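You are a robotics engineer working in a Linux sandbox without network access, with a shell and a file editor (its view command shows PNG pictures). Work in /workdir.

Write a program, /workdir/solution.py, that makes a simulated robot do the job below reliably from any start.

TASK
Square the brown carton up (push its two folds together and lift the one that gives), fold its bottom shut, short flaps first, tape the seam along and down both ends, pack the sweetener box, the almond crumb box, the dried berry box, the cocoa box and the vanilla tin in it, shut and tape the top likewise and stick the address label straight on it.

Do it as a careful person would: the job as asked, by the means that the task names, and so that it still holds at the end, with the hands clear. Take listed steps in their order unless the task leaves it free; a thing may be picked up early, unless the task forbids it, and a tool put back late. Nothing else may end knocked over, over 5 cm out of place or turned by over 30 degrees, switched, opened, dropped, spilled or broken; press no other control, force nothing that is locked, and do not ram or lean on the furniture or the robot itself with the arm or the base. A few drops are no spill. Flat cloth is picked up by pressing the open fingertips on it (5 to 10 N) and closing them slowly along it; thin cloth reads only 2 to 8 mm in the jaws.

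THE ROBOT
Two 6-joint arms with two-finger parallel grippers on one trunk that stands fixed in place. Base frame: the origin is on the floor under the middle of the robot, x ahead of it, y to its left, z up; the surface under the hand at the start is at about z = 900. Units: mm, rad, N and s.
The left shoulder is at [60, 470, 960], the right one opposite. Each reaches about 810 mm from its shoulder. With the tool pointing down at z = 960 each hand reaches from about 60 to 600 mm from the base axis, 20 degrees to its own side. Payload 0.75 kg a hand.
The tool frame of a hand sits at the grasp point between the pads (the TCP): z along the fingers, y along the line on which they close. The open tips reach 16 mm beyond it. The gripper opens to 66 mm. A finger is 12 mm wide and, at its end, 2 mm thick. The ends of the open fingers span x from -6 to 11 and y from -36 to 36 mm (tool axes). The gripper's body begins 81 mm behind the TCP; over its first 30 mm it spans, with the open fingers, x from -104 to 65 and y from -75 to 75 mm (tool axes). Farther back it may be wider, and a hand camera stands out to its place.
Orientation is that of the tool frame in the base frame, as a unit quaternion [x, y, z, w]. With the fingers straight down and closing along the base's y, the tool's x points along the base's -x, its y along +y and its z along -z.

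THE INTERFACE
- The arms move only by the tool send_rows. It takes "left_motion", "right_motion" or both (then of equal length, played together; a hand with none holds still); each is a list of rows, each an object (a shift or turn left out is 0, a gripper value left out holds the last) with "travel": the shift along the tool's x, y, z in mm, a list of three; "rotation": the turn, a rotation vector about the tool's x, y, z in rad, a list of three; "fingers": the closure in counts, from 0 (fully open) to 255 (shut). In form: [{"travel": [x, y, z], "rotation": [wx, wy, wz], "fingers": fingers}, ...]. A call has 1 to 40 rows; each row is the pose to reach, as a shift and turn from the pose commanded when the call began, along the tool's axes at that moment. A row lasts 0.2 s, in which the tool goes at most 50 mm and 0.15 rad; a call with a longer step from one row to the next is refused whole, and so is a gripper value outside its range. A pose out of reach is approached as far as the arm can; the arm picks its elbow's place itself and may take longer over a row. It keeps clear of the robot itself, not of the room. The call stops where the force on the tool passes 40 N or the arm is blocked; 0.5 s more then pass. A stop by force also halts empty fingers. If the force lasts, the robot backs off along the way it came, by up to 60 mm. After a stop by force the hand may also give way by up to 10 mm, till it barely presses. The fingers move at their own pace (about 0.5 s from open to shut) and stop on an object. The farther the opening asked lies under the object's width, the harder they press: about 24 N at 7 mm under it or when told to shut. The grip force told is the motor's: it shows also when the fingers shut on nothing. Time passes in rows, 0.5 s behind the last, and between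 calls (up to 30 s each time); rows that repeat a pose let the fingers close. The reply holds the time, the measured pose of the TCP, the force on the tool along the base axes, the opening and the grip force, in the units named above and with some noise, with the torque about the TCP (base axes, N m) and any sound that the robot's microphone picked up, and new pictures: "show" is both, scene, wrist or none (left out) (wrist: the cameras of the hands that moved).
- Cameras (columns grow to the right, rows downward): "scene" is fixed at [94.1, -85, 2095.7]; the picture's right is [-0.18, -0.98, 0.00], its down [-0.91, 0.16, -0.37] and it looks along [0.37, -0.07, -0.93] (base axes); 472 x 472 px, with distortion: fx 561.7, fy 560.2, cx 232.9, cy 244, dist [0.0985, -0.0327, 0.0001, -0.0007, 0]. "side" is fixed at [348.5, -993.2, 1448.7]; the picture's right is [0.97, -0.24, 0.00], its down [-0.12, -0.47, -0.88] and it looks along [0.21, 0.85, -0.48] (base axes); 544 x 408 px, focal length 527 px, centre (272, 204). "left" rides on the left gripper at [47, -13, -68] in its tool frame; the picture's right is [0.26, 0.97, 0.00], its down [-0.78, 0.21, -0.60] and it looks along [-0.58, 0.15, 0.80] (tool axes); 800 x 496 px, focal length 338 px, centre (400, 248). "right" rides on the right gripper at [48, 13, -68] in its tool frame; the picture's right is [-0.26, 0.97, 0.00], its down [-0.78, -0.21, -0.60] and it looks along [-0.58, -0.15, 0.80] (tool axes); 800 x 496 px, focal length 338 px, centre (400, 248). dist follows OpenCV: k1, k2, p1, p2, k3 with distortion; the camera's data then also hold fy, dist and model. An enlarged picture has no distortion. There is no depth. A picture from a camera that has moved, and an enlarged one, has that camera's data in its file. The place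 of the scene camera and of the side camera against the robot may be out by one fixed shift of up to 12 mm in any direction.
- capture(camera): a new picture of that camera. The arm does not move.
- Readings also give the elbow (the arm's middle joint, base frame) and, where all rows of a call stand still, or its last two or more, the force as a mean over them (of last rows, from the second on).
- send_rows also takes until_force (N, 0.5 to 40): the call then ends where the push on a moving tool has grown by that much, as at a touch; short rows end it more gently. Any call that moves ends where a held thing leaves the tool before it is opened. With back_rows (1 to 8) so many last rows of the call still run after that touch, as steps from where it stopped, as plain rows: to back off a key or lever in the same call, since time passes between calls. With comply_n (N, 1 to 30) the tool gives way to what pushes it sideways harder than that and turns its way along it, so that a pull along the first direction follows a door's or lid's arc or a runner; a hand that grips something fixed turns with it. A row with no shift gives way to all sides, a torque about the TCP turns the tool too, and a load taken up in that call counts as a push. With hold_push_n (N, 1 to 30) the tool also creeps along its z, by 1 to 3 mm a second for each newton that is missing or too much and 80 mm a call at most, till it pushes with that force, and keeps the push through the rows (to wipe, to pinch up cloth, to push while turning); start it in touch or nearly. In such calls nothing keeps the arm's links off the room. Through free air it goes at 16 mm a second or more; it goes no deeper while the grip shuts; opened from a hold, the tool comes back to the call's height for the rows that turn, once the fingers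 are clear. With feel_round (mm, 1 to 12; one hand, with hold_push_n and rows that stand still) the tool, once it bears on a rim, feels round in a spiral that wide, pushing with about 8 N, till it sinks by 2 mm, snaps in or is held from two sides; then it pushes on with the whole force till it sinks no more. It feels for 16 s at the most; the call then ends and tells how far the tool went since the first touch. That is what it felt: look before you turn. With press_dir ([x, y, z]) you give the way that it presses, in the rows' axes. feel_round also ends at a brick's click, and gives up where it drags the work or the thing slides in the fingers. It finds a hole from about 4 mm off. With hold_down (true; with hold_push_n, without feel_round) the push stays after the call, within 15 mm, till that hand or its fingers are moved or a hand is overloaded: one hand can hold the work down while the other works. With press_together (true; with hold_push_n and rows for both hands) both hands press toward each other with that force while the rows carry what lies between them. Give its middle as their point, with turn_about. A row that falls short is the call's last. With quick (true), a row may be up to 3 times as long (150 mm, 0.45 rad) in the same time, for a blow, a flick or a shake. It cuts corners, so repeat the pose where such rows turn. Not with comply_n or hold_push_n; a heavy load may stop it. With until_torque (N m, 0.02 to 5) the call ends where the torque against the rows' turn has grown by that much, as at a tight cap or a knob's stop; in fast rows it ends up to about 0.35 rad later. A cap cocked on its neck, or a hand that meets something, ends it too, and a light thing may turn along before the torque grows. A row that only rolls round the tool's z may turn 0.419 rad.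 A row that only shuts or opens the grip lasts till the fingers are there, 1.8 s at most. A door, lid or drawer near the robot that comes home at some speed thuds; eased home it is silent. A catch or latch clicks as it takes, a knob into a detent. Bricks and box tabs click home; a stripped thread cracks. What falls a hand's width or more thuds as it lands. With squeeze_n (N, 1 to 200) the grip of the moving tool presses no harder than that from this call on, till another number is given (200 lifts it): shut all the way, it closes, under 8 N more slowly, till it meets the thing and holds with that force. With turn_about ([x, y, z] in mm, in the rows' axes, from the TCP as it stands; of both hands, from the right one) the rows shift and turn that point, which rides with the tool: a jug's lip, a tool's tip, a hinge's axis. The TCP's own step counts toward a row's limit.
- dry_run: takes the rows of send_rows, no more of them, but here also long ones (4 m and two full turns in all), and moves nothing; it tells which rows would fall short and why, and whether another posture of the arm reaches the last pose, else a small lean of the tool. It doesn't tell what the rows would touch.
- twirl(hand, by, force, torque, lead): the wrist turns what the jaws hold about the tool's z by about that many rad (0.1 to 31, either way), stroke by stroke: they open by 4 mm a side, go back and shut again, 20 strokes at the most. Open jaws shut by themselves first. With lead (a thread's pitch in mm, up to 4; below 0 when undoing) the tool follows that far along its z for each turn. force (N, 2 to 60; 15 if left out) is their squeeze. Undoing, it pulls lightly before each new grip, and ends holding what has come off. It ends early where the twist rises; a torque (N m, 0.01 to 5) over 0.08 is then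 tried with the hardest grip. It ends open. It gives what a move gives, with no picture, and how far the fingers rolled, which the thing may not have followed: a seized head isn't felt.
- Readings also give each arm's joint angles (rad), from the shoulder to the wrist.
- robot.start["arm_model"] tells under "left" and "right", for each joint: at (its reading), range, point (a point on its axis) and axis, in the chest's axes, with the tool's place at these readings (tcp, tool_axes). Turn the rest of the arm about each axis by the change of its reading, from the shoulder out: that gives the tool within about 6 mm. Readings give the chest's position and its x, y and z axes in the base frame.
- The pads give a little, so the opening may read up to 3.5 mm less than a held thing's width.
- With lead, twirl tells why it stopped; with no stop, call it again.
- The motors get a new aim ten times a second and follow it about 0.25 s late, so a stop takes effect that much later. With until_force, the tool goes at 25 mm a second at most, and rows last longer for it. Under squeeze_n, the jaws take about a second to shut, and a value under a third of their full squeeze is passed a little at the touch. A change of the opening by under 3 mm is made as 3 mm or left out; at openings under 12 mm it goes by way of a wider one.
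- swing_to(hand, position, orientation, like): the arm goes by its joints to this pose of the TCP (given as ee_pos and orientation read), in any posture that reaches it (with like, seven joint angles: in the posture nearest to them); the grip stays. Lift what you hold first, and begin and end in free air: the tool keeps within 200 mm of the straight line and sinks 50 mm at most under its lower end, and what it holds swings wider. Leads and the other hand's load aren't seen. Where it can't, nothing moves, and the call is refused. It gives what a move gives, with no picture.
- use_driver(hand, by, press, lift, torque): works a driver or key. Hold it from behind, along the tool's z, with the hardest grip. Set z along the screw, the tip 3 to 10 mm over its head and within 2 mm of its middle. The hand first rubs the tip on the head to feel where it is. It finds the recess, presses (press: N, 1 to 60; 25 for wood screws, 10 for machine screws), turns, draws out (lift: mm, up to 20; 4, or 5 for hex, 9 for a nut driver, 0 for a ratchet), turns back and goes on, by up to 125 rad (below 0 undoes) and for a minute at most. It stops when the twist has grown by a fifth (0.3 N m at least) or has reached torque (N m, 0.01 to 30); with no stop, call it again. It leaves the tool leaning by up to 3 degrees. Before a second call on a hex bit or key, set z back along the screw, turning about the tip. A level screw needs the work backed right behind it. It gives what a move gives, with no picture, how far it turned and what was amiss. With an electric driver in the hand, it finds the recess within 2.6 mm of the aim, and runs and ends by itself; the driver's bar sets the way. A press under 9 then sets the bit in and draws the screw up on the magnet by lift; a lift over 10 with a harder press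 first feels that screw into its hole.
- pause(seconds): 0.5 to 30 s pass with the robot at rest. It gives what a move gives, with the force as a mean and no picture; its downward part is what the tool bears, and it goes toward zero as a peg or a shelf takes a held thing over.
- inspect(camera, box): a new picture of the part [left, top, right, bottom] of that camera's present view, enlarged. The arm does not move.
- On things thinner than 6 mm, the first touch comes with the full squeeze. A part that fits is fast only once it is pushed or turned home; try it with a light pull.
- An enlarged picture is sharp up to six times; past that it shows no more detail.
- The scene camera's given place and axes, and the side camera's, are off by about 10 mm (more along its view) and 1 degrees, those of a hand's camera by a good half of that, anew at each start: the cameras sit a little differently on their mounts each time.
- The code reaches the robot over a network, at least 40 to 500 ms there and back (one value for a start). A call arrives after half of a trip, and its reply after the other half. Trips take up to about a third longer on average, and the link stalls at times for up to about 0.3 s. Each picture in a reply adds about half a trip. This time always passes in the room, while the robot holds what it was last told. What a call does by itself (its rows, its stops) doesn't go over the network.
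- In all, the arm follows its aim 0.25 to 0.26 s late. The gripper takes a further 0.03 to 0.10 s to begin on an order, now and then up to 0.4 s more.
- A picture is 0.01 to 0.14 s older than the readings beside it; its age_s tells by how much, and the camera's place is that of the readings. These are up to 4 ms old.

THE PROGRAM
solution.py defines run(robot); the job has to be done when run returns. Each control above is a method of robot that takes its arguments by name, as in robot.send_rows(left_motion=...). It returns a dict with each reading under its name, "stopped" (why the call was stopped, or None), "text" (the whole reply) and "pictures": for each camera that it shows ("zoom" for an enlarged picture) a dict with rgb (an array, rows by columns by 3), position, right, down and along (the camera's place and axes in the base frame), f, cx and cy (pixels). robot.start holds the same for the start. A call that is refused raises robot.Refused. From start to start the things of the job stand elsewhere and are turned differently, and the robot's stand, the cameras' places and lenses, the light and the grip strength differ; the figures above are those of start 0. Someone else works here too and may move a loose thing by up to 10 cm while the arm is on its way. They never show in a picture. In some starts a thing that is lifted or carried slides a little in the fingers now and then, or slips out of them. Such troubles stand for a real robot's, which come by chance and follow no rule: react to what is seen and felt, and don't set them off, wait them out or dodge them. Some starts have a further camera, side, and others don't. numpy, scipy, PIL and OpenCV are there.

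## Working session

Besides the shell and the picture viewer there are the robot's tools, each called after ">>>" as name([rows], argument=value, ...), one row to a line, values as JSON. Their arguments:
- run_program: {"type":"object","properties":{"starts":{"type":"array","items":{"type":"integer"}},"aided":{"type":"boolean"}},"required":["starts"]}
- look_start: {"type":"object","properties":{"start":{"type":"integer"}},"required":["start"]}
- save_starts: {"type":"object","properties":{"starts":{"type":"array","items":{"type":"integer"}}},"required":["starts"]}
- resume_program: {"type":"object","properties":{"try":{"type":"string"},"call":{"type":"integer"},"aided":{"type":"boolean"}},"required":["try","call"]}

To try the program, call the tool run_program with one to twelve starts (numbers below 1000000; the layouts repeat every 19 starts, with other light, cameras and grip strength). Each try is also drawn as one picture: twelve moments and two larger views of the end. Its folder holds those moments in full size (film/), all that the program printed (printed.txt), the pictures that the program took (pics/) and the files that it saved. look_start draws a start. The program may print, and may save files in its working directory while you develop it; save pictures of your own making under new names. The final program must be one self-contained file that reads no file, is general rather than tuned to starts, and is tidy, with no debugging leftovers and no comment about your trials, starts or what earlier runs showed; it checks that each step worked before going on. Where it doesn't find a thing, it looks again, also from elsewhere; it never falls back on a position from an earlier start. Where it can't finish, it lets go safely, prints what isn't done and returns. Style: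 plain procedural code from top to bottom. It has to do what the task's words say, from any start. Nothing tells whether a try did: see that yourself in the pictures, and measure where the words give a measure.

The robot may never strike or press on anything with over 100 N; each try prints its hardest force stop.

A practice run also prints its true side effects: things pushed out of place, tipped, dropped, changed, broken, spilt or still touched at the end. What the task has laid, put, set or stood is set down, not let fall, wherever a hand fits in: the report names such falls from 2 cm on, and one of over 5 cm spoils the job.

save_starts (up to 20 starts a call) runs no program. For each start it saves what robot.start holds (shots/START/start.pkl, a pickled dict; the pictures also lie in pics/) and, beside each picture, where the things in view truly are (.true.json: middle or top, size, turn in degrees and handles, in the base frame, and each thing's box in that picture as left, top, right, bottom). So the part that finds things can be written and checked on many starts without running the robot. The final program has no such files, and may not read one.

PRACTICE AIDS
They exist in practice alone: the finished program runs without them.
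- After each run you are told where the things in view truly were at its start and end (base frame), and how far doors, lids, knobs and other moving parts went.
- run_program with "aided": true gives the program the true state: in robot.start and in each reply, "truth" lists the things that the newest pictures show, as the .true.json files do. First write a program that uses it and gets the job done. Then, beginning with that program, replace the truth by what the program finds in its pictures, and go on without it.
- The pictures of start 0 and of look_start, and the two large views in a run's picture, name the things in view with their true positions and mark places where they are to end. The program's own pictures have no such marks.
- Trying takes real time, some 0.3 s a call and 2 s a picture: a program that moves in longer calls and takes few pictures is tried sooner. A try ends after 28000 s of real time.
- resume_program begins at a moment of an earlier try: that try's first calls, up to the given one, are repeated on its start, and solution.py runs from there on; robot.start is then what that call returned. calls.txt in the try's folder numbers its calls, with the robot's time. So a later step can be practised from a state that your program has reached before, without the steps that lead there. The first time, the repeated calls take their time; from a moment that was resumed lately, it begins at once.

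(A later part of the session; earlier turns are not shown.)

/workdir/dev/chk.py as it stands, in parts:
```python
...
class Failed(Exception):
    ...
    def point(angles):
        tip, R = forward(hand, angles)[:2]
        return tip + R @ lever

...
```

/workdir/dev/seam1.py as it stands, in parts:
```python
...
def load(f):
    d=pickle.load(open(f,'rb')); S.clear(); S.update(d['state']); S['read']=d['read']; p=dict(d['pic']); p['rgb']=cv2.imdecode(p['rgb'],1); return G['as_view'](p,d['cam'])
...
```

View /workdir/pics/m81.png

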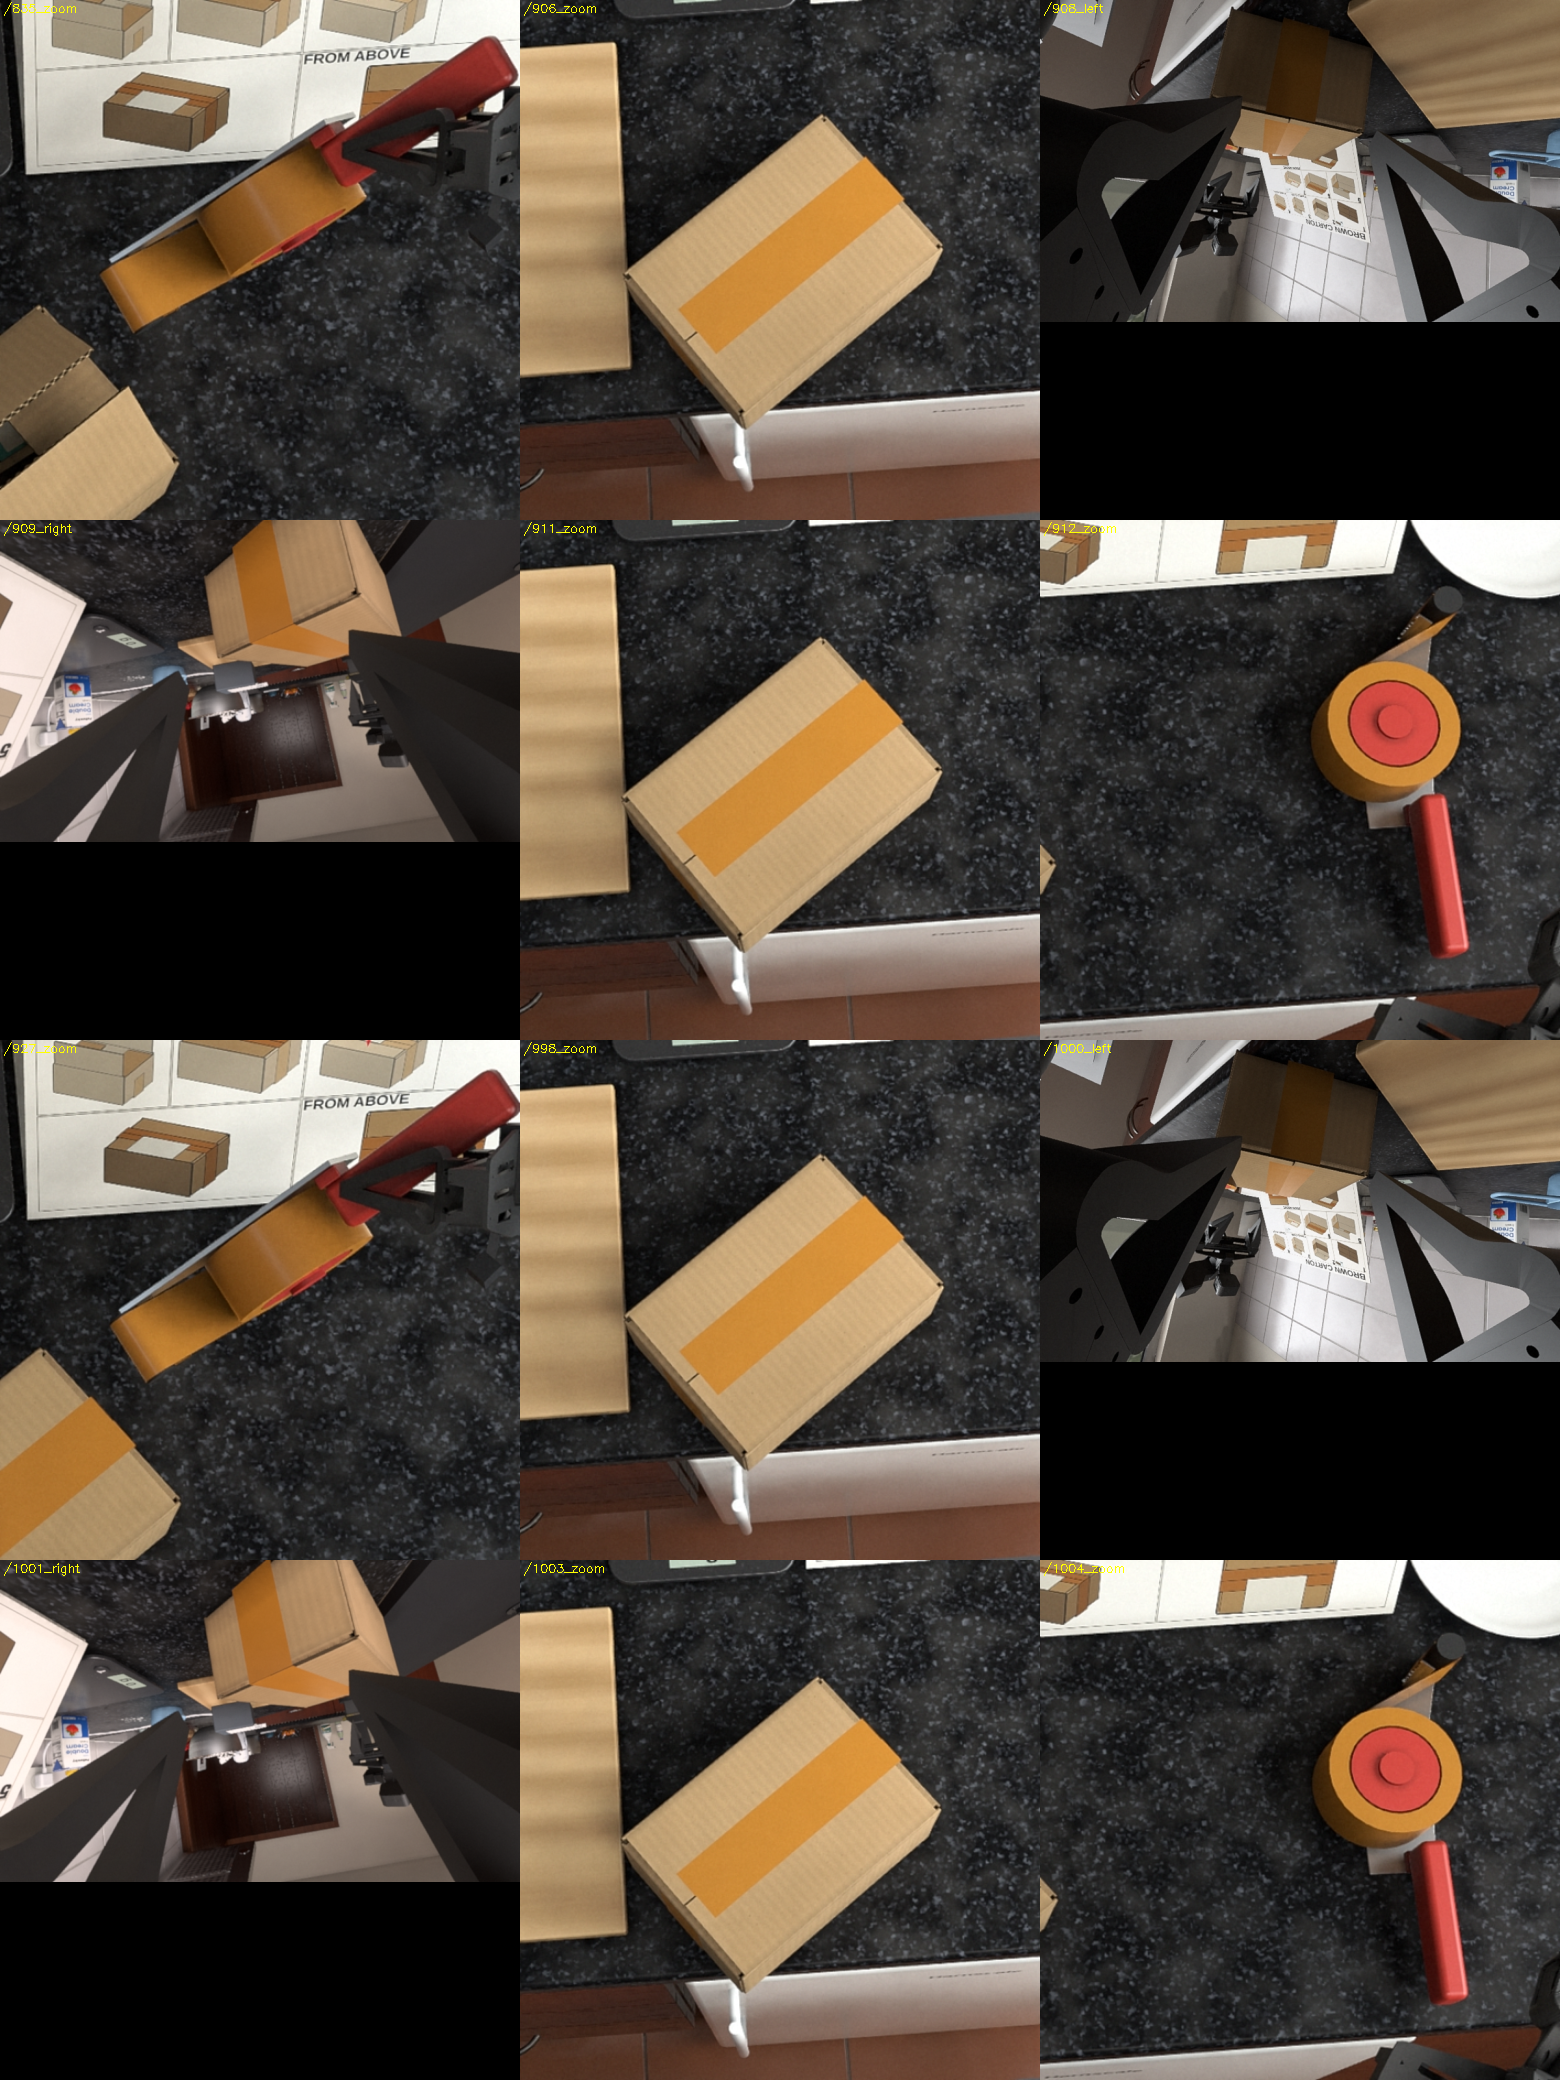

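```bash
cd /workdir && cat src/a_base.py
```

```text
"""Makes up the brown carton, packs it, tapes it and labels it.

Units are mm, degrees and seconds; joint angles are in rad.
A frame is (origin, axes). The carton's frame has its origin on the table under the
carton's middle, and the axes: across (away from the robot), along (to the left), up.
A hand's pose is (point between the fingertips, tool axes[, opening of the jaws[, force that it exerts]]).
"""
import itertools
import re

import cv2
import numpy as np
from scipy.optimize import least_squares
from scipy.spatial.transform import Rotation

S = {}  # the robot, its last readings and what is known of the scene


class Failed(Exception):
    """A step could not be done."""


def require(ok, trouble):
    if not ok:
        raise Failed(trouble)


# ---------------------------------------------------------------- geometry

def vec(*a):
    return np.array(a if len(a) > 1 else a[0], float)


Y, UP = np.eye(3)[1:]
norm = np.linalg.norm


def unit(v):
    return v / norm(v)


def sin(deg):
    return np.sin(np.radians(deg))


def cos(deg):
    return np.cos(np.radians(deg))


def rx(deg):
    c, s = cos(deg), sin(deg)
    return vec([1, 0, 0], [0, c, -s], [0, s, c])


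def ry(deg):
    c, s = cos(deg), sin(deg)
    return vec([c, 0, s], [0, 1, 0], [-s, 0, c])


def rz(deg):
    c, s = cos(deg), sin(deg)
    return vec([c, -s, 0], [s, c, 0], [0, 0, 1])


def rot(v):
    return Rotation.from_rotvec(v).as_matrix()


def rotvec(R):
    return Rotation.from_matrix(R).as_rotvec()


def heading(v):
    return np.degrees(np.arctan2(v[1], v[0]))


def wrap(deg, period=360):
    return (deg + period / 2) % period - period / 2


def aim(azimuth, dip, roll=0):
    """Tool axes for fingers that point that way; at roll 0 the jaws close level."""
    return rz(azimuth) @ ry(90 + dip) @ rz(roll)


def at(frame, *local):
    return frame[0] + frame[1] @ vec(*local)


def local(frame, p):
    return (p - frame[0]) @ frame[1]


# ---------------------------------------------------------------- the arms

SHOULDER = {'left': vec(60, 470, 960), 'right': vec(60, -470, 960)}
MIRROR = {'left': -1, 'right': 1}
UPPER_ARM, FOREARM, HAND, ELBOW_OFFSET = 305.94, 300.0, 216.0, 0.1974
TIP = 16.0       # fingertips beyond the TCP
REACH = 596.0    # shoulder to wrist
OPEN = 66.0
Q_LOW = vec(-3.02, -1.78, 0.06, -3.02, 0.03, -3.02)
Q_HIGH = vec(3.02, 1.19, 3.07, 3.02, 2.17, 3.02)
FRICTION = vec(.0045, .008, .008, .0024, .003, .005)  # how far each joint trails its command
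STIFFNESS = vec(75, 180, 180, 68, 45, 23) * 1000      # N mm a rad
PARK = {'left': (vec(200, 560, 1150), aim(30, 80)), 'right': (vec(200, -560, 1150), aim(-30, 80))}
NO_FORCE = np.zeros(3)
EMPTY = {'lever': np.zeros(3), 'weight': 0, 'centre': np.zeros(3)}  # where a hand presses, and its load


def forward(hand, q):
    """Fingertips, tool axes, elbow and wrist for six joint angles."""
    d, m = np.degrees(q), MIRROR[hand]
    base = rz(m * d[0])
    fore = base @ ry(d[1] + d[2])
    R = fore @ rz(m * d[3]) @ ry(d[4]) @ rz(m * d[5])
    elbow = SHOULDER[hand] + base @ ry(np.degrees(q[1] + ELBOW_OFFSET))[:, 2] * UPPER_ARM
    wrist = elbow + fore[:, 2] * FOREARM
    return wrist + R[:, 2] * HAND, R, elbow, wrist


def inverse(hand, p, R, beyond=0):
    """Joint angles for a pose, or None if they lie beyond their ranges by more than that."""
    d, m = p - R[:, 2] * HAND - SHOULDER[hand], MIRROR[hand]
    far = norm(d)
    if not 60 < far < UPPER_ARM + FOREARM - 1:
        return None
    turn, lean = np.arctan2(d[1], d[0]), np.arccos(d[2] / far)
    a = np.arccos((UPPER_ARM**2 + far**2 - FOREARM**2) / (2 * UPPER_ARM * far))
    b = np.arccos((FOREARM**2 + far**2 - UPPER_ARM**2) / (2 * FOREARM * far))
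    M = (rz(np.degrees(turn)) @ ry(np.degrees(lean + b))).T @ R
    q = vec(m * turn, lean - a - ELBOW_OFFSET, a + b + ELBOW_OFFSET,
            m * np.arctan2(M[1, 2], M[0, 2]), np.arccos(np.clip(M[2, 2], -1, 1)),
            m * np.arctan2(M[2, 1], -M[2, 0]))
    return q if (q > Q_LOW - beyond).all() and (q < Q_HIGH + beyond).all() else None


def stretch(hand, p, R):
    return norm(p - R[:, 2] * HAND - SHOULDER[hand])


def reachable(hand, p, R, *_):
    return stretch(hand, p, R) <= REACH and inverse(hand, p, R) is not None


def within_reach(hand, p, R):
    """The tool axes, leaned about the fingertips as far as the arm's length demands."""
    if stretch(hand, p, R) <= REACH:
        return R
    d = p - SHOULDER[hand]
    allowed = np.arccos(np.clip((d @ d + HAND**2 - REACH**2) / (2 * HAND * norm(d)), -1, 1))
    return rot(unit(np.cross(R[:, 2], d)) * (np.arccos(R[:, 2] @ unit(d)) - allowed)) @ R


def sag(hand, q):
    """How far the joints give under the arm's own weight."""
    _, R, elbow, wrist = forward(hand, q)
    out = vec(np.cos(q[0]), MIRROR[hand] * np.sin(q[0]), 0)
    upper, fore = (elbow - SHOULDER[hand]) @ out / 300, (wrist - elbow) @ out / 300
    tool, moment = R[:, 2] @ out, np.cross(UP, R[:, 2])
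    pitch_axis = R @ rz(-MIRROR[hand] * np.degrees(q[5]))[:, 1]
    return vec(0, .0164 * upper + .0097 * fore + .0047 * tool, .011 * fore - .002 * tool,
               .015 * MIRROR[hand] * moment @ unit(wrist - elbow), .005 * moment @ pitch_axis, 0)


def give(hand, q, force, lever):
    """How far the joints give when a point of the tool exerts a force."""
    def point(angles):
        tip, R = forward(hand, angles)[:2]
        return tip + R @ lever

    if not force.any():
        return 0
    return vec([(point(q + step) - point(q)) @ force for step in np.eye(6) * 1e-4]) / 1e-4 / STIFFNESS


# ---------------------------------------------------------------- clearance

def hand_points(hand, opening):
    """Points on the hand's surface (x, y, z from the fingertips, radius) in tool axes."""
    points = []
    for side in (-1, 1):
        for back in (0, 12, 24, 36, 52, 68):
            wide, thick = 6 + .34 * back, 2 + .36 * back
            points += [(x, side * (opening / 2 + y), -back, 0)
                       for x in (-wide, 0, wide) for y in (0, thick)]
    points += [(x, y, z, 0) for x in (-22, 22) for y in range(-75, 76, 15) for z in (-94, -124)]
    points += [(x, y, z, 0) for x in (-104, -80, -55) for y in (-22, 0, 22) for z in (-114, -156)]
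    points += [(55, 15 * MIRROR[hand], -92, 16), (35, 15 * MIRROR[hand], -102, 8)]
    return vec(points + [(0, 0, z, 35) for z in (-151, -181, -216)])


def block(centre, axes, size):
    return vec(centre), axes, vec(size) / 2


def distance(points, thing):
    centre, axes, half = thing
    d = np.abs((points[:, :3] - centre) @ axes) - half
    return (norm(np.maximum(d, 0), axis=1) + np.minimum(d.max(1), 0) - points[:, 3]).min()


def clearance(hand, p, R, opening, things):
    """The least distance between the hand in that pose and some blocks."""
    points = hand_points(hand, opening)
    points[:, :3] = p + points[:, :3] @ R.T
    return min((distance(points, t) for t in things), default=99.)


# ---------------------------------------------------------------- motion

def note(reply):
    """Keeps the readings of a reply, and what was heard."""
    S['calls'] += 1  #D
    S['read'].update(reply)
    S['heard'] += [word.strip() for word in (reply.get('heard') or '').split(',') if word]
    dev_note(reply)  #D
    return reply


def as_read(hand):
    """The fingertips, the tool axes and the joint angles, as the motors tell them."""
    R = Rotation.from_quat(S['read'][hand + '_orientation']).as_matrix()
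    return vec(S['read'][hand + '_ee_pos']) + R[:, 2] * TIP, R, np.delete(vec(S['read'][hand + '_joint angles']), 2)


def true_pose(hand, reading, error):
    """The pose for a reading, given by how much the six joints and the arm's base are off."""
    p, R, q = reading
    (read_p, read_R), (true_p, true_R) = forward(hand, q)[:2], forward(hand, q + error[:6])[:2]
    return p + true_p - read_p + error[6:], true_R @ read_R.T @ R


def where(hand):
    return true_pose(hand, as_read(hand), S['error'][hand])


def width(hand):
    return S['read'][hand + '_grip_width']


def goal(hand):
    return S[hand]['goal']


def lag(hand):
    """From where the fingertips, or the point of the tool that they hold, are told to be to where they are."""
    return where(hand)[0] - goal(hand)[0] + (where(hand)[1] - goal(hand)[1]) @ S[hand]['lever']


def restart_arm(hand):
    """Takes a free arm's state from its readings."""
    q = as_read(hand)[2]
    arm = S.setdefault(hand, {'goal': (None, None, width(hand)), **EMPTY})
    arm.update(goal=(*where(hand), arm['goal'][2], NO_FORCE), sent=forward(hand, q - sag(hand, q))[:2],
               q=q + S['error'][hand][:6], slack=np.zeros(6), trim=np.zeros(6))


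def in_full(pose, last):
    """A pose with the last opening and with no force, unless it gives them."""
    return (*pose, *(last[2], NO_FORCE)[len(pose) - 2:])


def between(a, b, t):
    """The pose at the share t of the way from a to b."""
    return (a[0] + (b[0] - a[0]) * t, a[1] @ rot(rotvec(a[1].T @ b[1]) * t),
            *(u + (v - u) * t for u, v in zip(a[2:], b[2:])))


def rows_needed(a, b, speed, spin):
    turn = np.degrees(norm(rotvec(a[1].T @ b[1])))
    harder = norm(b[3] - a[3]) if len(a) > 3 else 0
    return max(1, int(np.ceil(max(norm(b[0] - a[0]) / speed, turn / spin, harder / 1.5) - 1e-6)))


def commands(hand, path, keep_trim):
    """What to tell the arm so that it follows the path despite sag, friction and the force that it exerts."""
    arm, error, out = dict(S[hand]), S['error'][hand], []
    for pose in path:
        p, R, opening, force = in_full(pose, arm['goal'])
        if not keep_trim:
            moved = norm(p - arm['goal'][0]) / 200 + norm(rotvec(R.T @ arm['goal'][1]))
            arm['trim'] = arm['trim'] * np.exp(-moved)
        R = within_reach(hand, p, R)
        aimed = p + arm['trim'][:3] - error[6:]
        q = inverse(hand, aimed, within_reach(hand, aimed, rot(arm['trim'][3:]) @ R), vec(.02, .02, .02, .1, .05, .11))
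        if q is None or np.abs(q - arm['q']).max() > 1.2:
            dev_reach(hand, p, R, q, arm['q'])  #D
            raise Failed(f'the {hand} hand cannot reach {p.round()}')
        arm['slack'] = np.clip(arm['slack'] + 2 * (q - arm['q']) / FRICTION, -1, 1)
        arm['q'], arm['goal'] = q, (p, R, opening, force)
        told = (np.clip(q - error[:6], Q_LOW, Q_HIGH) - sag(hand, q) + FRICTION * arm['slack']
                + give(hand, q, force, arm['lever']) + give(hand, q, arm['weight'] * UP, arm['centre']))
        out.append((*forward(hand, told)[:2], opening))
    return out, arm


def row(start, pose):
    tcp, tcp0 = pose[0] - pose[1][:, 2] * TIP, start[0] - start[1][:, 2] * TIP
    return {'travel': ((tcp - tcp0) @ start[1]).tolist(),
            'rotation': rotvec(start[1].T @ pose[1]).tolist(),
            'fingers': int(round(255 * (1 - np.clip(pose[2] / OPEN, 0, 1))))}


def play(paths, keep_trim=False, stops=3):
    """Runs equally long lists of poses, one for each moving hand. It goes on after so many stops."""
    planned = {h: commands(h, path, keep_trim) for h, path in paths.items()}
    dev_path(paths)  #D
    poses, places = {h: [(*S[h]['sent'], planned[h][0][0][2])] for h in paths}, []
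    for place, step in enumerate(zip(*(planned[h][0] for h in paths))):
        n = max(rows_needed(poses[h][-1], pose, 46, 8.4) for h, pose in zip(paths, step))
        places += [place] * n
        for h, pose in zip(paths, step):
            last = poses[h][-1]
            poses[h] += [between(last, pose, k / n) for k in range(1, n + 1)]
    done, size = 0, int(np.ceil(len(places) / np.ceil(len(places) / 40)))
    while done < len(places):
        end = min(len(places), done + size)
        for h in paths:
            for k in range(done + 1, end + 1):
                if norm(rotvec(poses[h][done][1].T @ poses[h][k][1])) > 2.8:
                    end = min(end, k - 1)
        motion = {h + '_motion': [row(poses[h][done], pose) for pose in poses[h][done + 1:end + 1]]
                  for h in paths}
        for h in paths:
            S[h] = {**planned[h][1], 'sent': poses[h][end][:2]}
        reply = note(S['robot'].send_rows(**motion))
        if reply.get('stopped'):
            found = re.search(r'row (\d+)', reply['stopped'])
            place = places[min(done + int(found[1]), end) - 1 if found else done]
            return go_on({h: path[place:] for h, path in paths.items()}, reply['stopped'], keep_trim, stops)
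        if 'out of reach' in reply['text'] and any(norm(as_read(h)[0] - poses[h][end][0]) > 45 for h in paths):
            for h in paths:
                restart_arm(h)
            raise Failed('a pose was out of reach')
        done = end


def go_on(rest, why, keep_trim, stops):
    """Plays the rest of a motion after a stop, at which both hands' commands fell back to their readings."""
    length = len(next(iter(rest.values())))
    paths = {h: rest.get(h, [goal(h)] * length) for h in SHOULDER}
    for h in SHOULDER:
        trim = S[h]['trim']
        restart_arm(h)
        S[h].update(sent=as_read(h)[:2], trim=trim)
    slipped = 'left the tool' in why
    if not (slipped or stops):
        raise Failed('the arm was stopped')
    for h in SHOULDER:
        poses = [goal(h)] + [in_full(pose, goal(h)) for pose in paths[h]]
        paths[h] = [between(a, b, (k + 1) / n) for a, b, n in zip(poses, poses[1:], [5, 3, 2] + [1] * length)
                    for k in range(n)]
    play(paths, keep_trim, stops - (not slipped))


def move(speed=30, spin=7, keep_trim=False, **ways):
    """Moves hands together through a pose or a list of poses, at mm and degrees a row."""
    ways = {h: way if isinstance(way, list) else [way] for h, way in ways.items()}
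    paths, last = {h: [] for h in ways}, {h: goal(h) for h in ways}
    for i in range(max(map(len, ways.values()))):
        to = {h: in_full(way[min(i, len(way) - 1)], last[h]) for h, way in ways.items()}
        n = max(rows_needed(last[h], to[h], speed, spin) for h in ways)
        for h in ways:
            paths[h] += [between(last[h], to[h], k / n) for k in range(1, n + 1)]
        last = to
    play(paths, keep_trim)


def together(steps):
    """Each hand's list of poses, from steps that give a pose for each hand."""
    steps = list(steps)
    return {h: [step[h] for step in steps] for h in steps[0]}


def shifted(hand, offset):
    return goal(hand)[0] + offset, *goal(hand)[1:3]


def above(hand, pose, rise):
    """A pose that much higher, and nearer to the shoulder where the arm would be at full stretch."""
    p, R = pose[0] + rise * UP, pose[1]
    inward = unit((SHOULDER[hand] - p) * (1, 1, 0))
    while stretch(hand, p, R) > max(REACH - rise / 4, 560):
        p = p + 2 * inward
    return p, R, *pose[2:3]


def lift_off(hand, rise, speed=18):
    """Takes the pressure off a hand, where it is, and raises it."""
    pose = where(hand)[0], *goal(hand)[1:3]
    move(speed=speed, **{hand: [above(hand, pose, up) for up in (4, 16, rise)]})


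def jaws(hand, opening):
    """Opens or shuts the jaws and gives the width that they come to."""
    p, R, _, force = goal(hand)
    play({hand: [(p, R, opening, force)]}, True)
    return width(hand)


def wait(seconds):
    note(S['robot'].pause(seconds=seconds))


def settle(*hands, within=1.2, rounds=3):
    """Trims the commands until free hands are where they are told to be."""
    for _ in range(rounds):
        off = [h for h in hands if within < norm(lag(h)) < 25 + norm(S[h]['lever']) / 10]
        if not off:
            return
        for h in off:
            error = np.concatenate([where(h)[0] - goal(h)[0], rotvec(where(h)[1] @ goal(h)[1].T)])
            S[h]['trim'] = S[h]['trim'] - 0.8 * error
        play({h: [goal(h)] for h in off}, True)


def lower_until_stopped(hand, most, step=5):
    """Lowers a hand until it stays behind its command, and gives its fingertips' height."""
    for _ in range(int(np.ceil(most / step))):
        move(speed=step, keep_trim=True, **{hand: shifted(hand, -step * UP)})
        if lag(hand)[2] > 4.5:
            return where(hand)[0][2]
    raise Failed(f'the {hand} hand met nothing below it')


def press_down(hand, newtons):
    """Presses on what is just under the fingertips, and gives their height."""
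    for _ in range(3):
        p, R, opening, force = goal(hand)
        move(speed=6, keep_trim=True, **{hand: (p + UP * lag(hand)[2] * force.any(), R, opening, -newtons * UP)})
        if abs(lag(hand)[2]) < 4:
            break
    return where(hand)[0][2]


def joint_path(hand, pose):
    """Poses on the way to one far off, with the joints turning evenly."""
    p, R, opening, _ = in_full(pose, goal(hand))
    q0, q1 = S[hand]['q'], inverse(hand, p, within_reach(hand, p, R))
    if q1 is None:
        dev_reach(hand, p, R, q1, q0)  #D
        raise Failed(f'the {hand} hand cannot reach {p.round()}')
    n = int(np.abs(q1 - q0).max() / 0.15) + 2
    return [(*forward(hand, q0 + (q1 - q0) * k / n)[:2], opening) for k in range(1, n + 1)]


def swing(speed=44, **poses):
    """Brings hands to far poses through free air."""
    move(speed=speed, spin=8.2, **{h: joint_path(h, pose) for h, pose in poses.items()})


def park(*hands):
    swing(**{h: PARK[h] for h in hands})


def holds(hand, size):
    return size - 4.5 < width(hand) < size + 3 and width(hand) > 1
```

```bash
cd /workdir && cat src/e_tape.py; grep -n "^SEAM\|^ROLLER\|^FLAP\|FLAP =" src/*.py; sed -n 775,850p runs/094_start81/calls.txt | awk '{printf "%s:%s:%s ", $1,$2,substr($4,1,4)}'
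```

```text
# ---------------------------------------------------------------- taping

GRIP = aim(0, 46, 180)                             # the right hand's axes in the gun's frame
UPRIGHT = vec([0, 0, -1], [0, -1, 0], [-1, 0, 0])  # the upright gun's axes in the carton's frame
HOLDING_FORCE = 21.0
ROLLER_OUT = HALF_LENGTH + CARD / 2 + ROLLER_RADIUS  # from the carton's middle to the roller on an end wall
END_LEAN = {1: -84, -1: 44}   # how the gun leans on the carton's left and right end


def at_handle(gun, rise=0):
    return at(gun, *HANDLE) + rise * UP, gun[1] @ GRIP


def graspable(gun):
    """The gun's frame, turned about the handle as far as the wrist's range demands."""
    for turn in (0, -4, 4, -8, 8, -12, 12, -16, 16):
        turned = at(gun, *HANDLE) - gun[1] @ rz(turn) @ HANDLE, gun[1] @ rz(turn)
        if all(reachable('right', *at_handle(turned, rise)) for rise in (0, 150, 210)):
            return turned
    raise Failed('the tape gun is out of reach')


def take_gun():
    for _ in range(5):
        last, lying = S['gun'], see_gun()
        moved = norm(lying[0] - last[0]) > 38 or abs(heading(lying[1][:, 0]) - heading(last[1][:, 0])) > 14
        S['gun'] = gun = graspable(lying)
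        if moved or "gun's place" not in S:
            S["gun's place"] = gun
        swing(right=(*at_handle(gun, 150), OPEN))
        move(right=at_handle(gun, 55))
        settle('right')
        if still_there(lying, find_gun(look_by_hand('right'), lying[0], 60), (24, 15)):
            move(speed=12, right=at_handle(gun))
            settle('right')
            jaws('right', 0)
        rep('right', 'gun'); tell('gun')  #D
        if holds('right', 22.5):
            S['right'].update(lever=GRIP.T @ (ROLLER - HANDLE), centre=GRIP.T @ (ROLL / 2 - HANDLE), weight=GUN_WEIGHT)
            move(speed=20, right=at_handle(gun, 150))
            rep('right', 'lifted'); tell('gun')  #D
            if holds('right', 22.5):
                return
        slipped = S['right']['weight']
        S['right'].update(EMPTY)
        move(right=[(*goal('right')[:2], OPEN), at_handle(gun, 150)])
        park('right')
        if slipped:
            see_gun()
    raise Failed('the tape gun could not be taken')


def put_gun_back():
    if not holds('right', 25):
        S['right'].update(EMPTY)
        park('right')
        see_gun()
        return
    S['gun'] = S["gun's place"]
    swing(speed=35, right=at_handle(S['gun'], 210))
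    move(right=at_handle(S['gun'], 40))
    move(speed=8, right=at_handle(S['gun'], 6))
    S['right'].update(EMPTY)
    move(speed=4, right=at_handle(S['gun'], 2))
    rep('right', 'gun down'); tell('gun')  #D
    jaws('right', OPEN)
    move(speed=20, right=at_handle(S['gun'], 150))
    tell('gun', 'left')  #D
    park('right')


def roller_at(along, height, lean, press=(0, 0), across=0, turn=0):
    """The right hand with the gun's roller at a place in the carton's frame, pressing along and up.

    The gun gives in the fingers under that force, so the hand turns on by as much.
    Where the arm is too short, the gun leans about the roller.
    """
    force, axes = vec(0, *press), S['carton'][1] @ rz(turn)
    moment = np.cross(rx(lean) @ UPRIGHT @ (ROLLER - HANDLE), force)[0]
    roller, R = at(S['carton'], across, along, height), axes @ rx(lean + moment * GUN_GIVE) @ UPRIGHT @ S['held'][1].T
    arm = -axes @ rx(lean) @ UPRIGHT @ S['held'][1].T @ at(S['held'], *ROLLER)
    while stretch('right', roller + arm, R) > REACH - 2:
        nearer = rot(.005 * unit(np.cross(arm - HAND * R[:, 2], SHOULDER['right'] - roller)))
        arm, R = nearer @ arm, nearer @ R
    return roller + arm, R, 0, axes @ force


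def find_roller(end):
    """Holds the gun beside the carton and looks how it sits in the hand; tells whether it is seen there."""
    S['held'] = -GRIP.T @ HANDLE, GRIP.T
    swing(speed=35, right=roller_at(-220, LID[end] + 70, 10))
    for along, height, lean, least in ((-165, -20, END_LEAN[-1], .66), (-190, 20, 55, .35)):
        move(right=roller_at(along, LID[end] + height, lean))
        tips, R = where('right')
        gun = tips + R @ S['held'][0], R @ S['held'][1]
        seen = find_held_gun(look(at(gun, 70, -10, 0), 190), gun, least)
        if seen:
            dev_found('held gun', seen)  #D
            S['held'] = (seen[0] - tips) @ R, R.T @ seen[1]
            return holds('right', 25)
    return False


def roll(along, height, lean, press=(0, 0), follow=0.0, across=0, turn=0, speed=7):
    """Takes the roller to a place and gives how much farther it gets, along and up, than in free air.

    By the share to follow, the later places shift to where the pressed surface is felt to be.
    """
    S['roller'] = along, height, lean
    across, along, height = S['felt'] - S['free'] + (across + norm(press) * 0.7, along, height)
    move(speed=speed, spin=5, keep_trim=True, right=roller_at(along, height, lean, press, across, turn))
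    ahead = lag('right') @ S['carton'][1] - S['free']
    dev_roller((*S['roller'], press, turn, S['felt'], S['free']))  #D
    require(holds('right', 25), 'the tape gun slipped')
    require(norm(ahead) < 30, 'the tape gun is caught')
    if not any(press):
        S['free'] = S['free'] + np.clip(ahead, -6, 6)
    elif follow:
        direction = unit(vec(0, *press))
        S['felt'] = S['felt'] + follow * direction * np.clip(ahead @ direction, -9, 9)
    return ahead[1:]


def rips():
    """How many lengths of tape were heard to come off the roll, as they do when the roller sticks them down."""
    return S['heard'].count('rip')


def snaps():
    return S['heard'].count('snap')


def roll_on_wall(side, height, newtons, follow=0.0, across=0, turn=0):
    """Rolls to a height on the left (1) or right (-1) end wall."""
    return roll(side * ROLLER_OUT, height, END_LEAN[side], (-side * newtons, 0), follow, across, turn + 1 + side)


def roll_over_end(side, heights, enough):
    """Rolls over an end wall, and to and fro with the gun turned a little till enough rips are heard."""
    for way, newtons, across, turn in ((1, 4.7, 0, 0), (-1, 5.4, 5, 4 * side), (1, 5.4, -5, -4 * side),
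                                       (-1, 6, 9, 0), (1, 6, 0, 8 * side)):
        for height in heights[::way]:
            if way > 0 or rips() < enough:
                roll_on_wall(side, height, newtons, 0.8, across, turn)
        if rips() >= enough:
            return


def roll_up_to_edge(side, lid, heights, enough=np.inf):
    """Rolls on up an end wall until enough rips are heard or the roller runs over the edge, and tells if it did."""
    for height in heights:
        if rips() >= enough:
            break
        ahead = roll_on_wall(side, lid + height, 4.5)
        if -side * ahead[0] > 9:
            S['felt'][2] += np.clip(height + ahead[1] - ROLLER_RADIUS - 4, -20, 25)
            return True
    return False


def roll_up_right_end(lid):
    roll(-ROLLER_OUT - 14, lid - 48, END_LEAN[-1])
    roll_over_end(-1, lid - vec(48, 45, 33, 22), 1)
    require(roll_up_to_edge(-1, lid, range(-12, 46, 7)), 'the tape gun missed the edge of the lid')


def roll_on_lid(lid, along, lean, follow=1.0, across=0, harder=0):
    return roll(along, lid + ROLLER_RADIUS, lean, (0, -np.interp(lean, (10, 30), (6, 4.5)) - harder), follow, across)


def roll_along_lid(lid, bare, *places):
    """Rolls from the first place through the others, and goes back where a bare part isn't heard to take tape."""
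    across = harder = 0
    for last, place in zip(places, places[1:]):
        before = rips()
        roll_on_lid(lid, *place, 1, across, harder)
        for retry in ((across, 1.3), (8, 1.3), (-8, 1.3)):
            if rips() == before and any(last[0] - 10 < along < place[0] for along in bare):
                for way_point in ((max(last[0] - 12, -85), last[1]), place):
                    roll_on_lid(lid, *way_point, 0.5, *retry)
                if rips() > before:
                    across, harder = retry


def roll_down_left_end(lid):
    """Rolls off the lid's edge, feels for the end wall, and rolls up to the edge and down again."""
    on_lid = roll_on_lid(lid, 87, -14, 0)
    for along in range(98, 145, 9):
        ahead = roll_on_lid(lid, along, -14, 0)
        if (ahead - on_lid) @ (1, -1) > 5.5:
            S['felt'][1] += np.clip(along + ahead[0] + 3 - ROLLER_OUT, -18, 22)
            break
    ckpt('edge')  #D
    roll(ROLLER_OUT + 12, lid + 4, -35, speed=10)
    roll(ROLLER_OUT + 18, lid - 16, END_LEAN[1], speed=10)
    roll(ROLLER_OUT + 16, lid - 38, END_LEAN[1], turn=2)
    before, felt = rips() - snaps(), S['felt'][2]
    for height in lid - vec(38, 37, 35, 27):
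        roll_on_wall(1, height, 4.5, 0.8)
    if roll_up_to_edge(1, lid, range(-19, 24, 7), before + snaps() + 2) or S['roller'][1] > lid:
        roll(ROLLER_OUT + 16, S['roller'][1] + felt - S['felt'][2], END_LEAN[1], turn=2, speed=10)
        roll(ROLLER_OUT + 16, lid - 26, END_LEAN[1], turn=2, speed=10)
    enough = rips() + 2
    for height in lid - vec(25, 38):
        roll_on_wall(1, height, 4.7, 0.8)
    roll_over_end(1, lid - vec(50, 60), enough)
    ckpt('cut')  #D


def cut_tape(lid):
    """Tips the blade onto the tape."""
    before = snaps()
    for lean in (-60, -42, -36, -30, -24, -18):
        roll(ROLLER_OUT, lid - 56, lean, (-3, 0), speed=12)
        if snaps() > before:
            break


def withdraw_gun(lid):
    """Takes the gun off the carton and away to the right, and then the left hand."""
    along, height, lean = S['roller']
    if abs(along) >= ROLLER_OUT:
        along = np.sign(along) * (ROLLER_OUT + 25) + S['felt'][1]
        move(speed=8, keep_trim=True, right=roller_at(along, height + S['felt'][2], lean))
    move(speed=20, right=[roller_at(along, lid + 45, -48 if along > 90 else lean, across=-25 * (along > 0)),
                          roller_at(min(along, -60), lid + 70, 0), roller_at(-220, lid + 70, 10)])
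    move(speed=12, left=[(where('left')[0], *goal('left')[1:3]), back_off('left', 30, 12), back_off('left', 45, 50)])
    cart('taped')  #D
    park('left')


def hold_seam(end):
    """Presses both long flaps shut near the left end, with a finger of the left hand on each."""
    point, R = at(S['carton'], 0, 72, LID[end]), S['carton'][1] @ aim(-90, 33)
    swing(left=above('left', (point, R, 56), 100))
    move(speed=15, left=(point + 58 * UP, R))
    settle('left', within=3)
    move(speed=7, left=[(point + 36 * UP, R), (point + 5 * UP, R, 56, -9 * UP), (point + 8 * UP, R, 36, -12 * UP)])
    press_down('left', HOLDING_FORCE)
    rel('left', 'seam'); cart()  #D


def hold_far_flap(end):
    """Moves the left hand out of the gun's way, to press on the far flap."""
    point, R = at(S['carton'], 58, 60, LID[end] + 3), S['carton'][1] @ aim(-134, 31)
    move(speed=12, left=[(where('left')[0], *goal('left')[1:3]), (where('left')[0] + 25 * UP, goal('left')[1], 24)])
    cart('let go')  #D
    move(speed=20, spin=8, left=[(at(S['carton'], 30, 95, LID[end] + 35), S['carton'][1] @ aim(-105, 35)),
                                 (point + 20 * UP, R)])
    settle('left', within=3)
    move(speed=7, left=[(point + 4 * UP, R), (point + 4 * UP, R, 24, -8 * UP)])
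    press_down('left', HOLDING_FORCE - 4)
    rel('left', 'far flap'); cart()  #D


def lay_tape(end, bare):
    """Rolls the tape up the right end, along the seam and down the left end, and cuts it there."""
    lid = LID[end]
    S.update(felt=np.zeros(3), free=np.zeros(3), roller=(-ROLLER_OUT - 18, lid - 46, END_LEAN[-1]))
    move(speed=15, right=roller_at(*S['roller']))
    settle('right', within=3)
    hold_seam(end)
    ckpt('hover' + end)  #D
    S['heard'].clear()
    try:
        roll_up_right_end(lid)
        roll(-78, lid + ROLLER_RADIUS + 14, 32)
        roll_on_lid(lid, -76, 30)
        roll_along_lid(lid, bare, (-76, 30), (-47, 18), (-17, 6), (13, 0))
        hold_far_flap(end)
        roll_along_lid(lid, bare, (13, 0), (37, -6), (61, -10), (84, -14))
        roll_down_left_end(lid)
        cut_tape(lid)
    except Failed as trouble:
        print('Taping was broken off:', trouble)
    print('   heard', rips(), snaps())  #D
    withdraw_gun(lid)


def tape(end):
    """Tapes the seam and both ends, and goes over them again where tape is seen to be missing."""
    bare = SEAM
    for wanted in (50, 30, 30):
        bring_to(S['bench'], end, 90, S['flaps'][::2])
        take_gun()
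        try:
            if find_roller(end):
                ckpt('gun' + end)  #D
                lay_tape(end, bare)
        finally:
            put_gun_back()
        bare, down_the_ends = see_bare_seam(end), see_taped_ends(end)
        dev_show(end)  #D
        if not bare and down_the_ends >= wanted:
            return
        if wanted == 30 and not S.get('dry'): return print('! TAPE INCOMPLETE', end, bare, down_the_ends)  #D
    require(len(bare) < 5, f'the {end} could not be taped')
    S['left undone'].append(f'tape the {end} without a gap')
src/b_world.py:10:SEAM = range(-95, 100, 10)
src/b_world.py:28:ROLLER, ROLLER_RADIUS = vec(141.5, -50.4, 0), 12.0
src/e_tape.py:6:ROLLER_OUT = HALF_LENGTH + CARD / 2 + ROLLER_RADIUS  # from the carton's middle to the roller on an end wall
775:1653.4:send 776:1654.6:send 777:1655.5:send 778:1656.5:send 779:1657.6:send 780:1660.7:send 781:1662.7:send 782:1663.7:send 783:1665.1:send 784:1666.0:send 785:1667.1:send 786:1668.2:send 787:1669.3:send 788:1670.2:send 789:1671.2:send 790:1672.0:send 791:1675.1:send 792:1676.4:send 793:1679.1:send 794:1681.8:send 795:1683.9:send 796:1688.0:send 797:1689.9:send 798:1690.7:send 799:1693.3:send 800:1695.2:send 801:1697.5:send 802:1699.4:send 803:1701.3:send 804:1702.2:send 805:1703.3:send 806:1704.3:send 807:1705.5:send 808:1708.0:send 809:1712.3:send 810:1713.8:send 811:1715.1:send 812:1715.9:send 813:1716.8:send 814:1718.0:send 815:1719.1:send 816:1720.2:send 817:1721.1:send 818:1722.0:send 819:1722.9:send 820:1724.2:send 821:1725.9:send 822:1727.4:send 823:1728.5:send 824:1729.6:send 825:1730.7:send 826:1732.8:send 827:1734.6:send 828:1735.7:send 829:1737.2:send 830:1744.6:send 831:1749.3:send 832:1755.2:send 833:1762.0:send 834:1764.7:send 835:1766.5:send 836:1768.2:send 837:1769.1:send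 838:1770.4:send 839:1772.7:send 840:1779.7:send 841:1779.9:insp 842:1788.2:send 843:1788.4:capt 844:1788.7:capt 845:1795.4:send 846:1795.7:insp 847:1797.9:insp 848:1805.4:send 849:1806.9:send 850:1807.9:send 
```

```bash
cd /workdir && cat > /tmp/h.py <<'E'
import numpy as np, json
from scipy.optimize import least_squares
c=json.load(open('runs/094_start79/pics/551_left.json'))
A=np.array([c['right'],c['down'],c['along']]); e=np.array(c['position'])
def px(p,d):
    q=A@(np.array(p,float)-e-d); return 400+c['f']*q[0]/q[2],248+c['f']*q[1]/q[2]
pts=[(652.5,46,950),(652.5,94,950),(652.5,14,950)]
obs=np.array([(335,822-760),(437,849-760),(245,797-760)])/0.95
print([px(p,0) for p in pts],obs)
r=least_squares(lambda d:(np.array([px(p,d) for p in pts])-obs).ravel(),np.zeros(3));print(r.x,r.fun, e+r.x)
# tool pose from camera
T=np.array([[0.26,0.97,0],[-0.78,0.21,-0.60],[-0.58,0.15,0.80]])
R=A.T@T; tcp=e+r.x-R@np.array([47,-13,-68]); print('R',R.round(2),'tip true',tcp+16*R[:,2],'tip read',tcp-r.x+16*R[:,2])
E
python3 /tmp/h.py; for s in 76 77 80 82 83 84 85 86 87; do echo $s $(ls runs/094_start$s/pics/*.png | tail -14 | xargs -n1 basename | tr '\n' ' '); done
```

```text
[(np.float64(334.02495645043246), np.float64(82.44658210759331)), (np.float64(447.6555951566088), np.float64(121.70777671302083)), (np.float64(250.470521016234), np.float64(53.57719452797048))] [[352.63157895  65.26315789]
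 [460.          93.68421053]
 [257.89473684  38.94736842]]
[ 1.53988777 -2.75045925  8.68871642] [-5.83742064 -2.60337742 -0.30160076  9.34117304  5.87995952 -5.96876398] [ 524.23988777   62.94954075 1031.28871642]
R [[-0.68 -0.02  0.74]
 [-0.05  1.   -0.02]
 [-0.74 -0.05 -0.68]] tip true [ 617.66901877   76.28338875 1008.72831242] tip read [ 616.129131   79.033848 1000.039596]
76 787_zoom.png 797_zoom.png 798_zoom.png 799_zoom.png 803_right.png 811_zoom.png 872_zoom.png 874_left.png 875_right.png 877_zoom.png 878_zoom.png 881_zoom.png 897_zoom.png 919_zoom.png
77 727_zoom.png 738_zoom.png 739_zoom.png 740_zoom.png 746_right.png 756_zoom.png 821_zoom.png 823_left.png 824_right.png 826_zoom.png 827_zoom.png 830_zoom.png 842_zoom.png 865_zoom.png
80 881_zoom.png 882_zoom.png 891_zoom.png 892_zoom.png 894_zoom.png 898_right.png 905_zoom.png 971_zoom.png 973_left.png 974_right.png 976_zoom.png 977_zoom.png 980_zoom.png 999_zoom.png
82 806_zoom.png 816_zoom.png 817_zoom.png 818_zoom.png 826_right.png 833_zoom.png 898_zoom.png 900_left.png 901_right.png 903_zoom.png 904_zoom.png 907_zoom.png 926_zoom.png 948_zoom.png
83 801_zoom.png 812_zoom.png 813_zoom.png 814_zoom.png 820_right.png 830_zoom.png 893_zoom.png 895_left.png 896_right.png 898_zoom.png 899_zoom.png 902_zoom.png 917_zoom.png 940_zoom.png
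84 725_zoom.png 736_zoom.png 737_zoom.png 738_zoom.png 744_right.png 754_zoom.png 813_zoom.png 815_left.png 816_right.png 818_zoom.png 819_zoom.png 822_zoom.png 836_zoom.png 859_zoom.png
85 743_zoom.png 753_zoom.png 754_zoom.png 755_zoom.png 760_right.png 768_zoom.png 827_zoom.png 829_left.png 830_right.png 832_zoom.png 833_zoom.png 836_zoom.png 850_zoom.png 873_zoom.png
86 802_zoom.png 812_zoom.png 813_zoom.png 814_zoom.png 820_right.png 830_zoom.png 892_zoom.png 894_left.png 895_right.png 897_zoom.png 898_zoom.png 902_zoom.png 917_zoom.png 939_zoom.png
87 836_zoom.png 837_zoom.png 846_zoom.png 847_zoom.png 852_right.png 862_zoom.png 923_zoom.png 925_left.png 926_right.png 928_zoom.png 929_zoom.png 932_zoom.png 948_zoom.png 970_zoom.png
```

```bash
cd /workdir && python3 - <<'E'
from PIL import Image
fs=['runs/094_start81/pics/908_left.png','runs/094_start81/pics/1000_left.png','runs/094_start81/pics/1088_left.png','runs/094_start76/pics/874_left.png','runs/094_start77/pics/823_left.png','runs/094_start83/pics/895_left.png']
W=Image.new('RGB',(3*520,2*520+400))
for k,f in enumerate(fs):
    im=Image.open(f).convert('RGB').crop((270,0,530,260)).resize((520,520),Image.LANCZOS).point(lambda v:int(255*(v/255)**.6))
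    W.paste(im,(k%3*520,k//3*520))
for k,f in enumerate(['runs/094_start81/pics/906_zoom.png','runs/094_start81/pics/1086_zoom.png','runs/094_start76/pics/872_zoom.png']):
    im=Image.open(f).convert('RGB'); w=im.size[0]
    W.paste(im.crop((int(w*.15),int(w*.45),int(w*.6),int(w*.8))).resize((514,400),Image.LANCZOS),(k*520,1040))
W.save('pics/m.png')
E
ls dev | head -80 | tr '\n' ' '; grep -rn -i "cell\|segment" dev/*.md dev/*.txt notes* 2>/dev/null | head; ls runs | grep 092; grep -n "roller\|rip" runs/092_start49/log.txt | tail -52 | cut -c1-210; sed -n 1,200p src/g_label.py
```

```text
arm_cal.pkl build.py c1.py c10.py c11.py c16.py c2.py c3.py c4.py c5.py c6.py c7.py c8.py c9.py cam_cal.pkl cam_true.pkl cams.py chk.py chk1.py cstat.py devlib.py devlib2.py dry.py e1.py e10.py e11.py e12.py e13.py e14.py e15.py e16.py e17.py e18.py e19.py e2.py e20.py e21.py e22.py e23.py e3.py e4.py e5.py e6.py e7.py e8.py e9.py ed.py edge1.py f1.py f2.py final_v1.py fit_k.py fit_sag.py g0.py g1.py gunerr.py h1.py h2.py h3.py hm.py k1.py k2.py l1.py lg.sh lib.py lib0.py mk.py mk.sh opt_pack.py opt_tape.py orth2.py ortho.py play1.py r1.py seam1.py sim.py tapestat.py tp.py tp2.py tp3.py 092_start47
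092_start49
092_start52
092_start53
092_start54
092_start55
092_start56
092_start58
092_start60
092_start62
092_start64
092_start65
130:  HEARD 232 rip
134:  HEARD 235 rip
137:  HEARD 237 rip
142:  HEARD 241 rip
144:  HEARD 242 rip
147:  HEARD 244 rip, rip
149:  HEARD 245 rip
151:  HEARD 246 rip
156:  HEARD 254 rip
158:  HEARD 255 rip
160:  HEARD 256 rip
169:  HEARD 263 rip
174:  HEARD 267 rip
176:  HEARD 268 rip
179:  HEARD 270 rip
457:  HEARD 763 rip
460:  HEARD 765 rip
463:  HEARD 767 rip
468:  HEARD 771 rip
470:  HEARD 772 rip, rip
472:  HEARD 773 rip, rip
474:  HEARD 774 rip
479:  HEARD 781 rip, rip
481:  HEARD 782 rip
483:  HEARD 783 rip
486:  HEARD 785 rip
493:  HEARD 790 rip
495:  HEARD 791 rip
502:  HEARD 797 rip, snap, rip
505:  HEARD 798 rip
# ---------------------------------------------------------------- the label

def peel_label(higher):
    """Pinches the label's free end with the left hand, held that much higher, and draws it off its feeder."""
    def before(label, back, rise):
        return at(label, 15 - LABEL[0] / 2 - back, 0, rise + higher), label[1] @ aim(0, 25, 90), 30

    label = see_label()
    swing(left=before(label, 60, 110))
    for _ in range(3):
        move(speed=20, left=before(label, 45, 20))
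        expected, label = label, see_label()
        if norm(label[0] - expected[0]) < 12:
            break
        move(left=[before(expected, 60, 80), before(label, 60, 80)])
    move(speed=12, left=before(label, 26, 8))
    settle('left')
    move(speed=6, left=before(label, 0, 0))
    settle('left')
    jaws('left', 0)
    move(speed=7, left=before(label, 50, 5)[:2])
    move(speed=12, left=before(label, 100, 65)[:2])
    rep('left', 'peeled'); tell('address')  #D
    move(left=shifted('left', 60 * UP))


def laying_label(frame, along, height, dip, opening=0):
    """The left hand with the label's end, over the lid."""
    return at(frame, 0, LABEL[0] / 2 - 5 + along, LID['top'] + height), frame[1] @ aim(-90, dip, 90), opening


def fetch_label():
    """Holds the label over the lid; gives the carton's frame, turned and shifted by how the label sits in the hand."""
    for attempt, higher in enumerate((0, -7, 7, -14)):
        carton = see_carton('top', 90, 90)
        off_its_feeder = attempt and not find_label(look(S['label'][0], 170), S['label'][0], 110)
        if not off_its_feeder:
            peel_label(higher)
        swing(speed=30, left=laying_label(carton, 20, 130, 15))
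        move(speed=15, left=laying_label(carton, 0, 85, 15))
        settle('left')
        end = where('left')[0] + 15 * carton[1][:, 1], carton[1] @ rz(-90)
        seen = find_held_label(look(at(carton, 0, 0, 130), 160), end) or off_its_feeder and end
        print('   held label', SC['held label'], SC['numbers'], seen and (local(end, seen[0]), heading(seen[1][:, 0]) - heading(end[1][:, 0]))); tell('address', 'over'); cart()  #D
        if seen and norm(seen[0] - end[0]) < 40:
            turn = rz(np.clip(wrap(heading(end[1][:, 0]) - heading(seen[1][:, 0])), -12, 12))
            tips = at(carton, -local(end, seen[0])[1] / 2, LABEL[0] / 2 - 5, 0)
            return tips - (LABEL[0] / 2 - 5) * (turn @ carton[1])[:, 1], turn @ carton[1]
        move(left=laying_label(carton, 20, 130, 15))
        park('left')
    raise Failed('the label could not be peeled off')


def stick_label():
    """Lays the label along the lid, pins it with the right hand while the left lets go, and smooths it."""
    frame, carton = fetch_label(), S['carton']

    def on_label(across, along, height, force=0):
        return at(carton, across, along, LID['top'] + height), carton[1] @ aim(40, 62), 0, -force * UP

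    move(speed=7, left=[laying_label(frame, *way) for way in ((-13, 50, 15), (-5, 25, 22), (0, 4, 24))])
    rep('left', 'laid'); tell('address')  #D
    swing(right=on_label(0, 0, 90))
    move(speed=15, right=on_label(0, 0, 14))
    move(speed=6, right=[on_label(0, 0, 2), on_label(0, 0, 2, 7)])
    move(left=laying_label(frame, 0, 9, 24, 11))
    move(speed=4, left=laying_label(frame, 35, 9, 24, 11))
    tell('address', 'out')  #D
    move(speed=15, left=laying_label(frame, 80, 70, 24, 11))
    park('left')
    for across, along in ((0, 52), (24, 52), (24, -36), (-24, -36), (-24, 52)):
        move(speed=14, right=[(where('right')[0] + 8 * UP, goal('right')[1]), on_label(across, along, 10)])
        move(speed=6, right=[on_label(across, along, 2), on_label(across, along, 2, 6)])
    move(speed=15, right=[(where('right')[0] + up * UP, goal('right')[1]) for up in (0, 90)])
    tell('address', 'stuck'); cart()  #D
    park('right')
    lid, straight = at(carton, 0, 0, LID['top']), heading(carton[1][:, 1])
    label = find('label', lambda *a: find_label(*a, lid[2], straight + np.arange(-30, 31, 3)), lid, 160, 50)
    require(abs(wrap(heading(label[1][:, 0]) - straight, 180)) < 10, 'the label is askew')
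```

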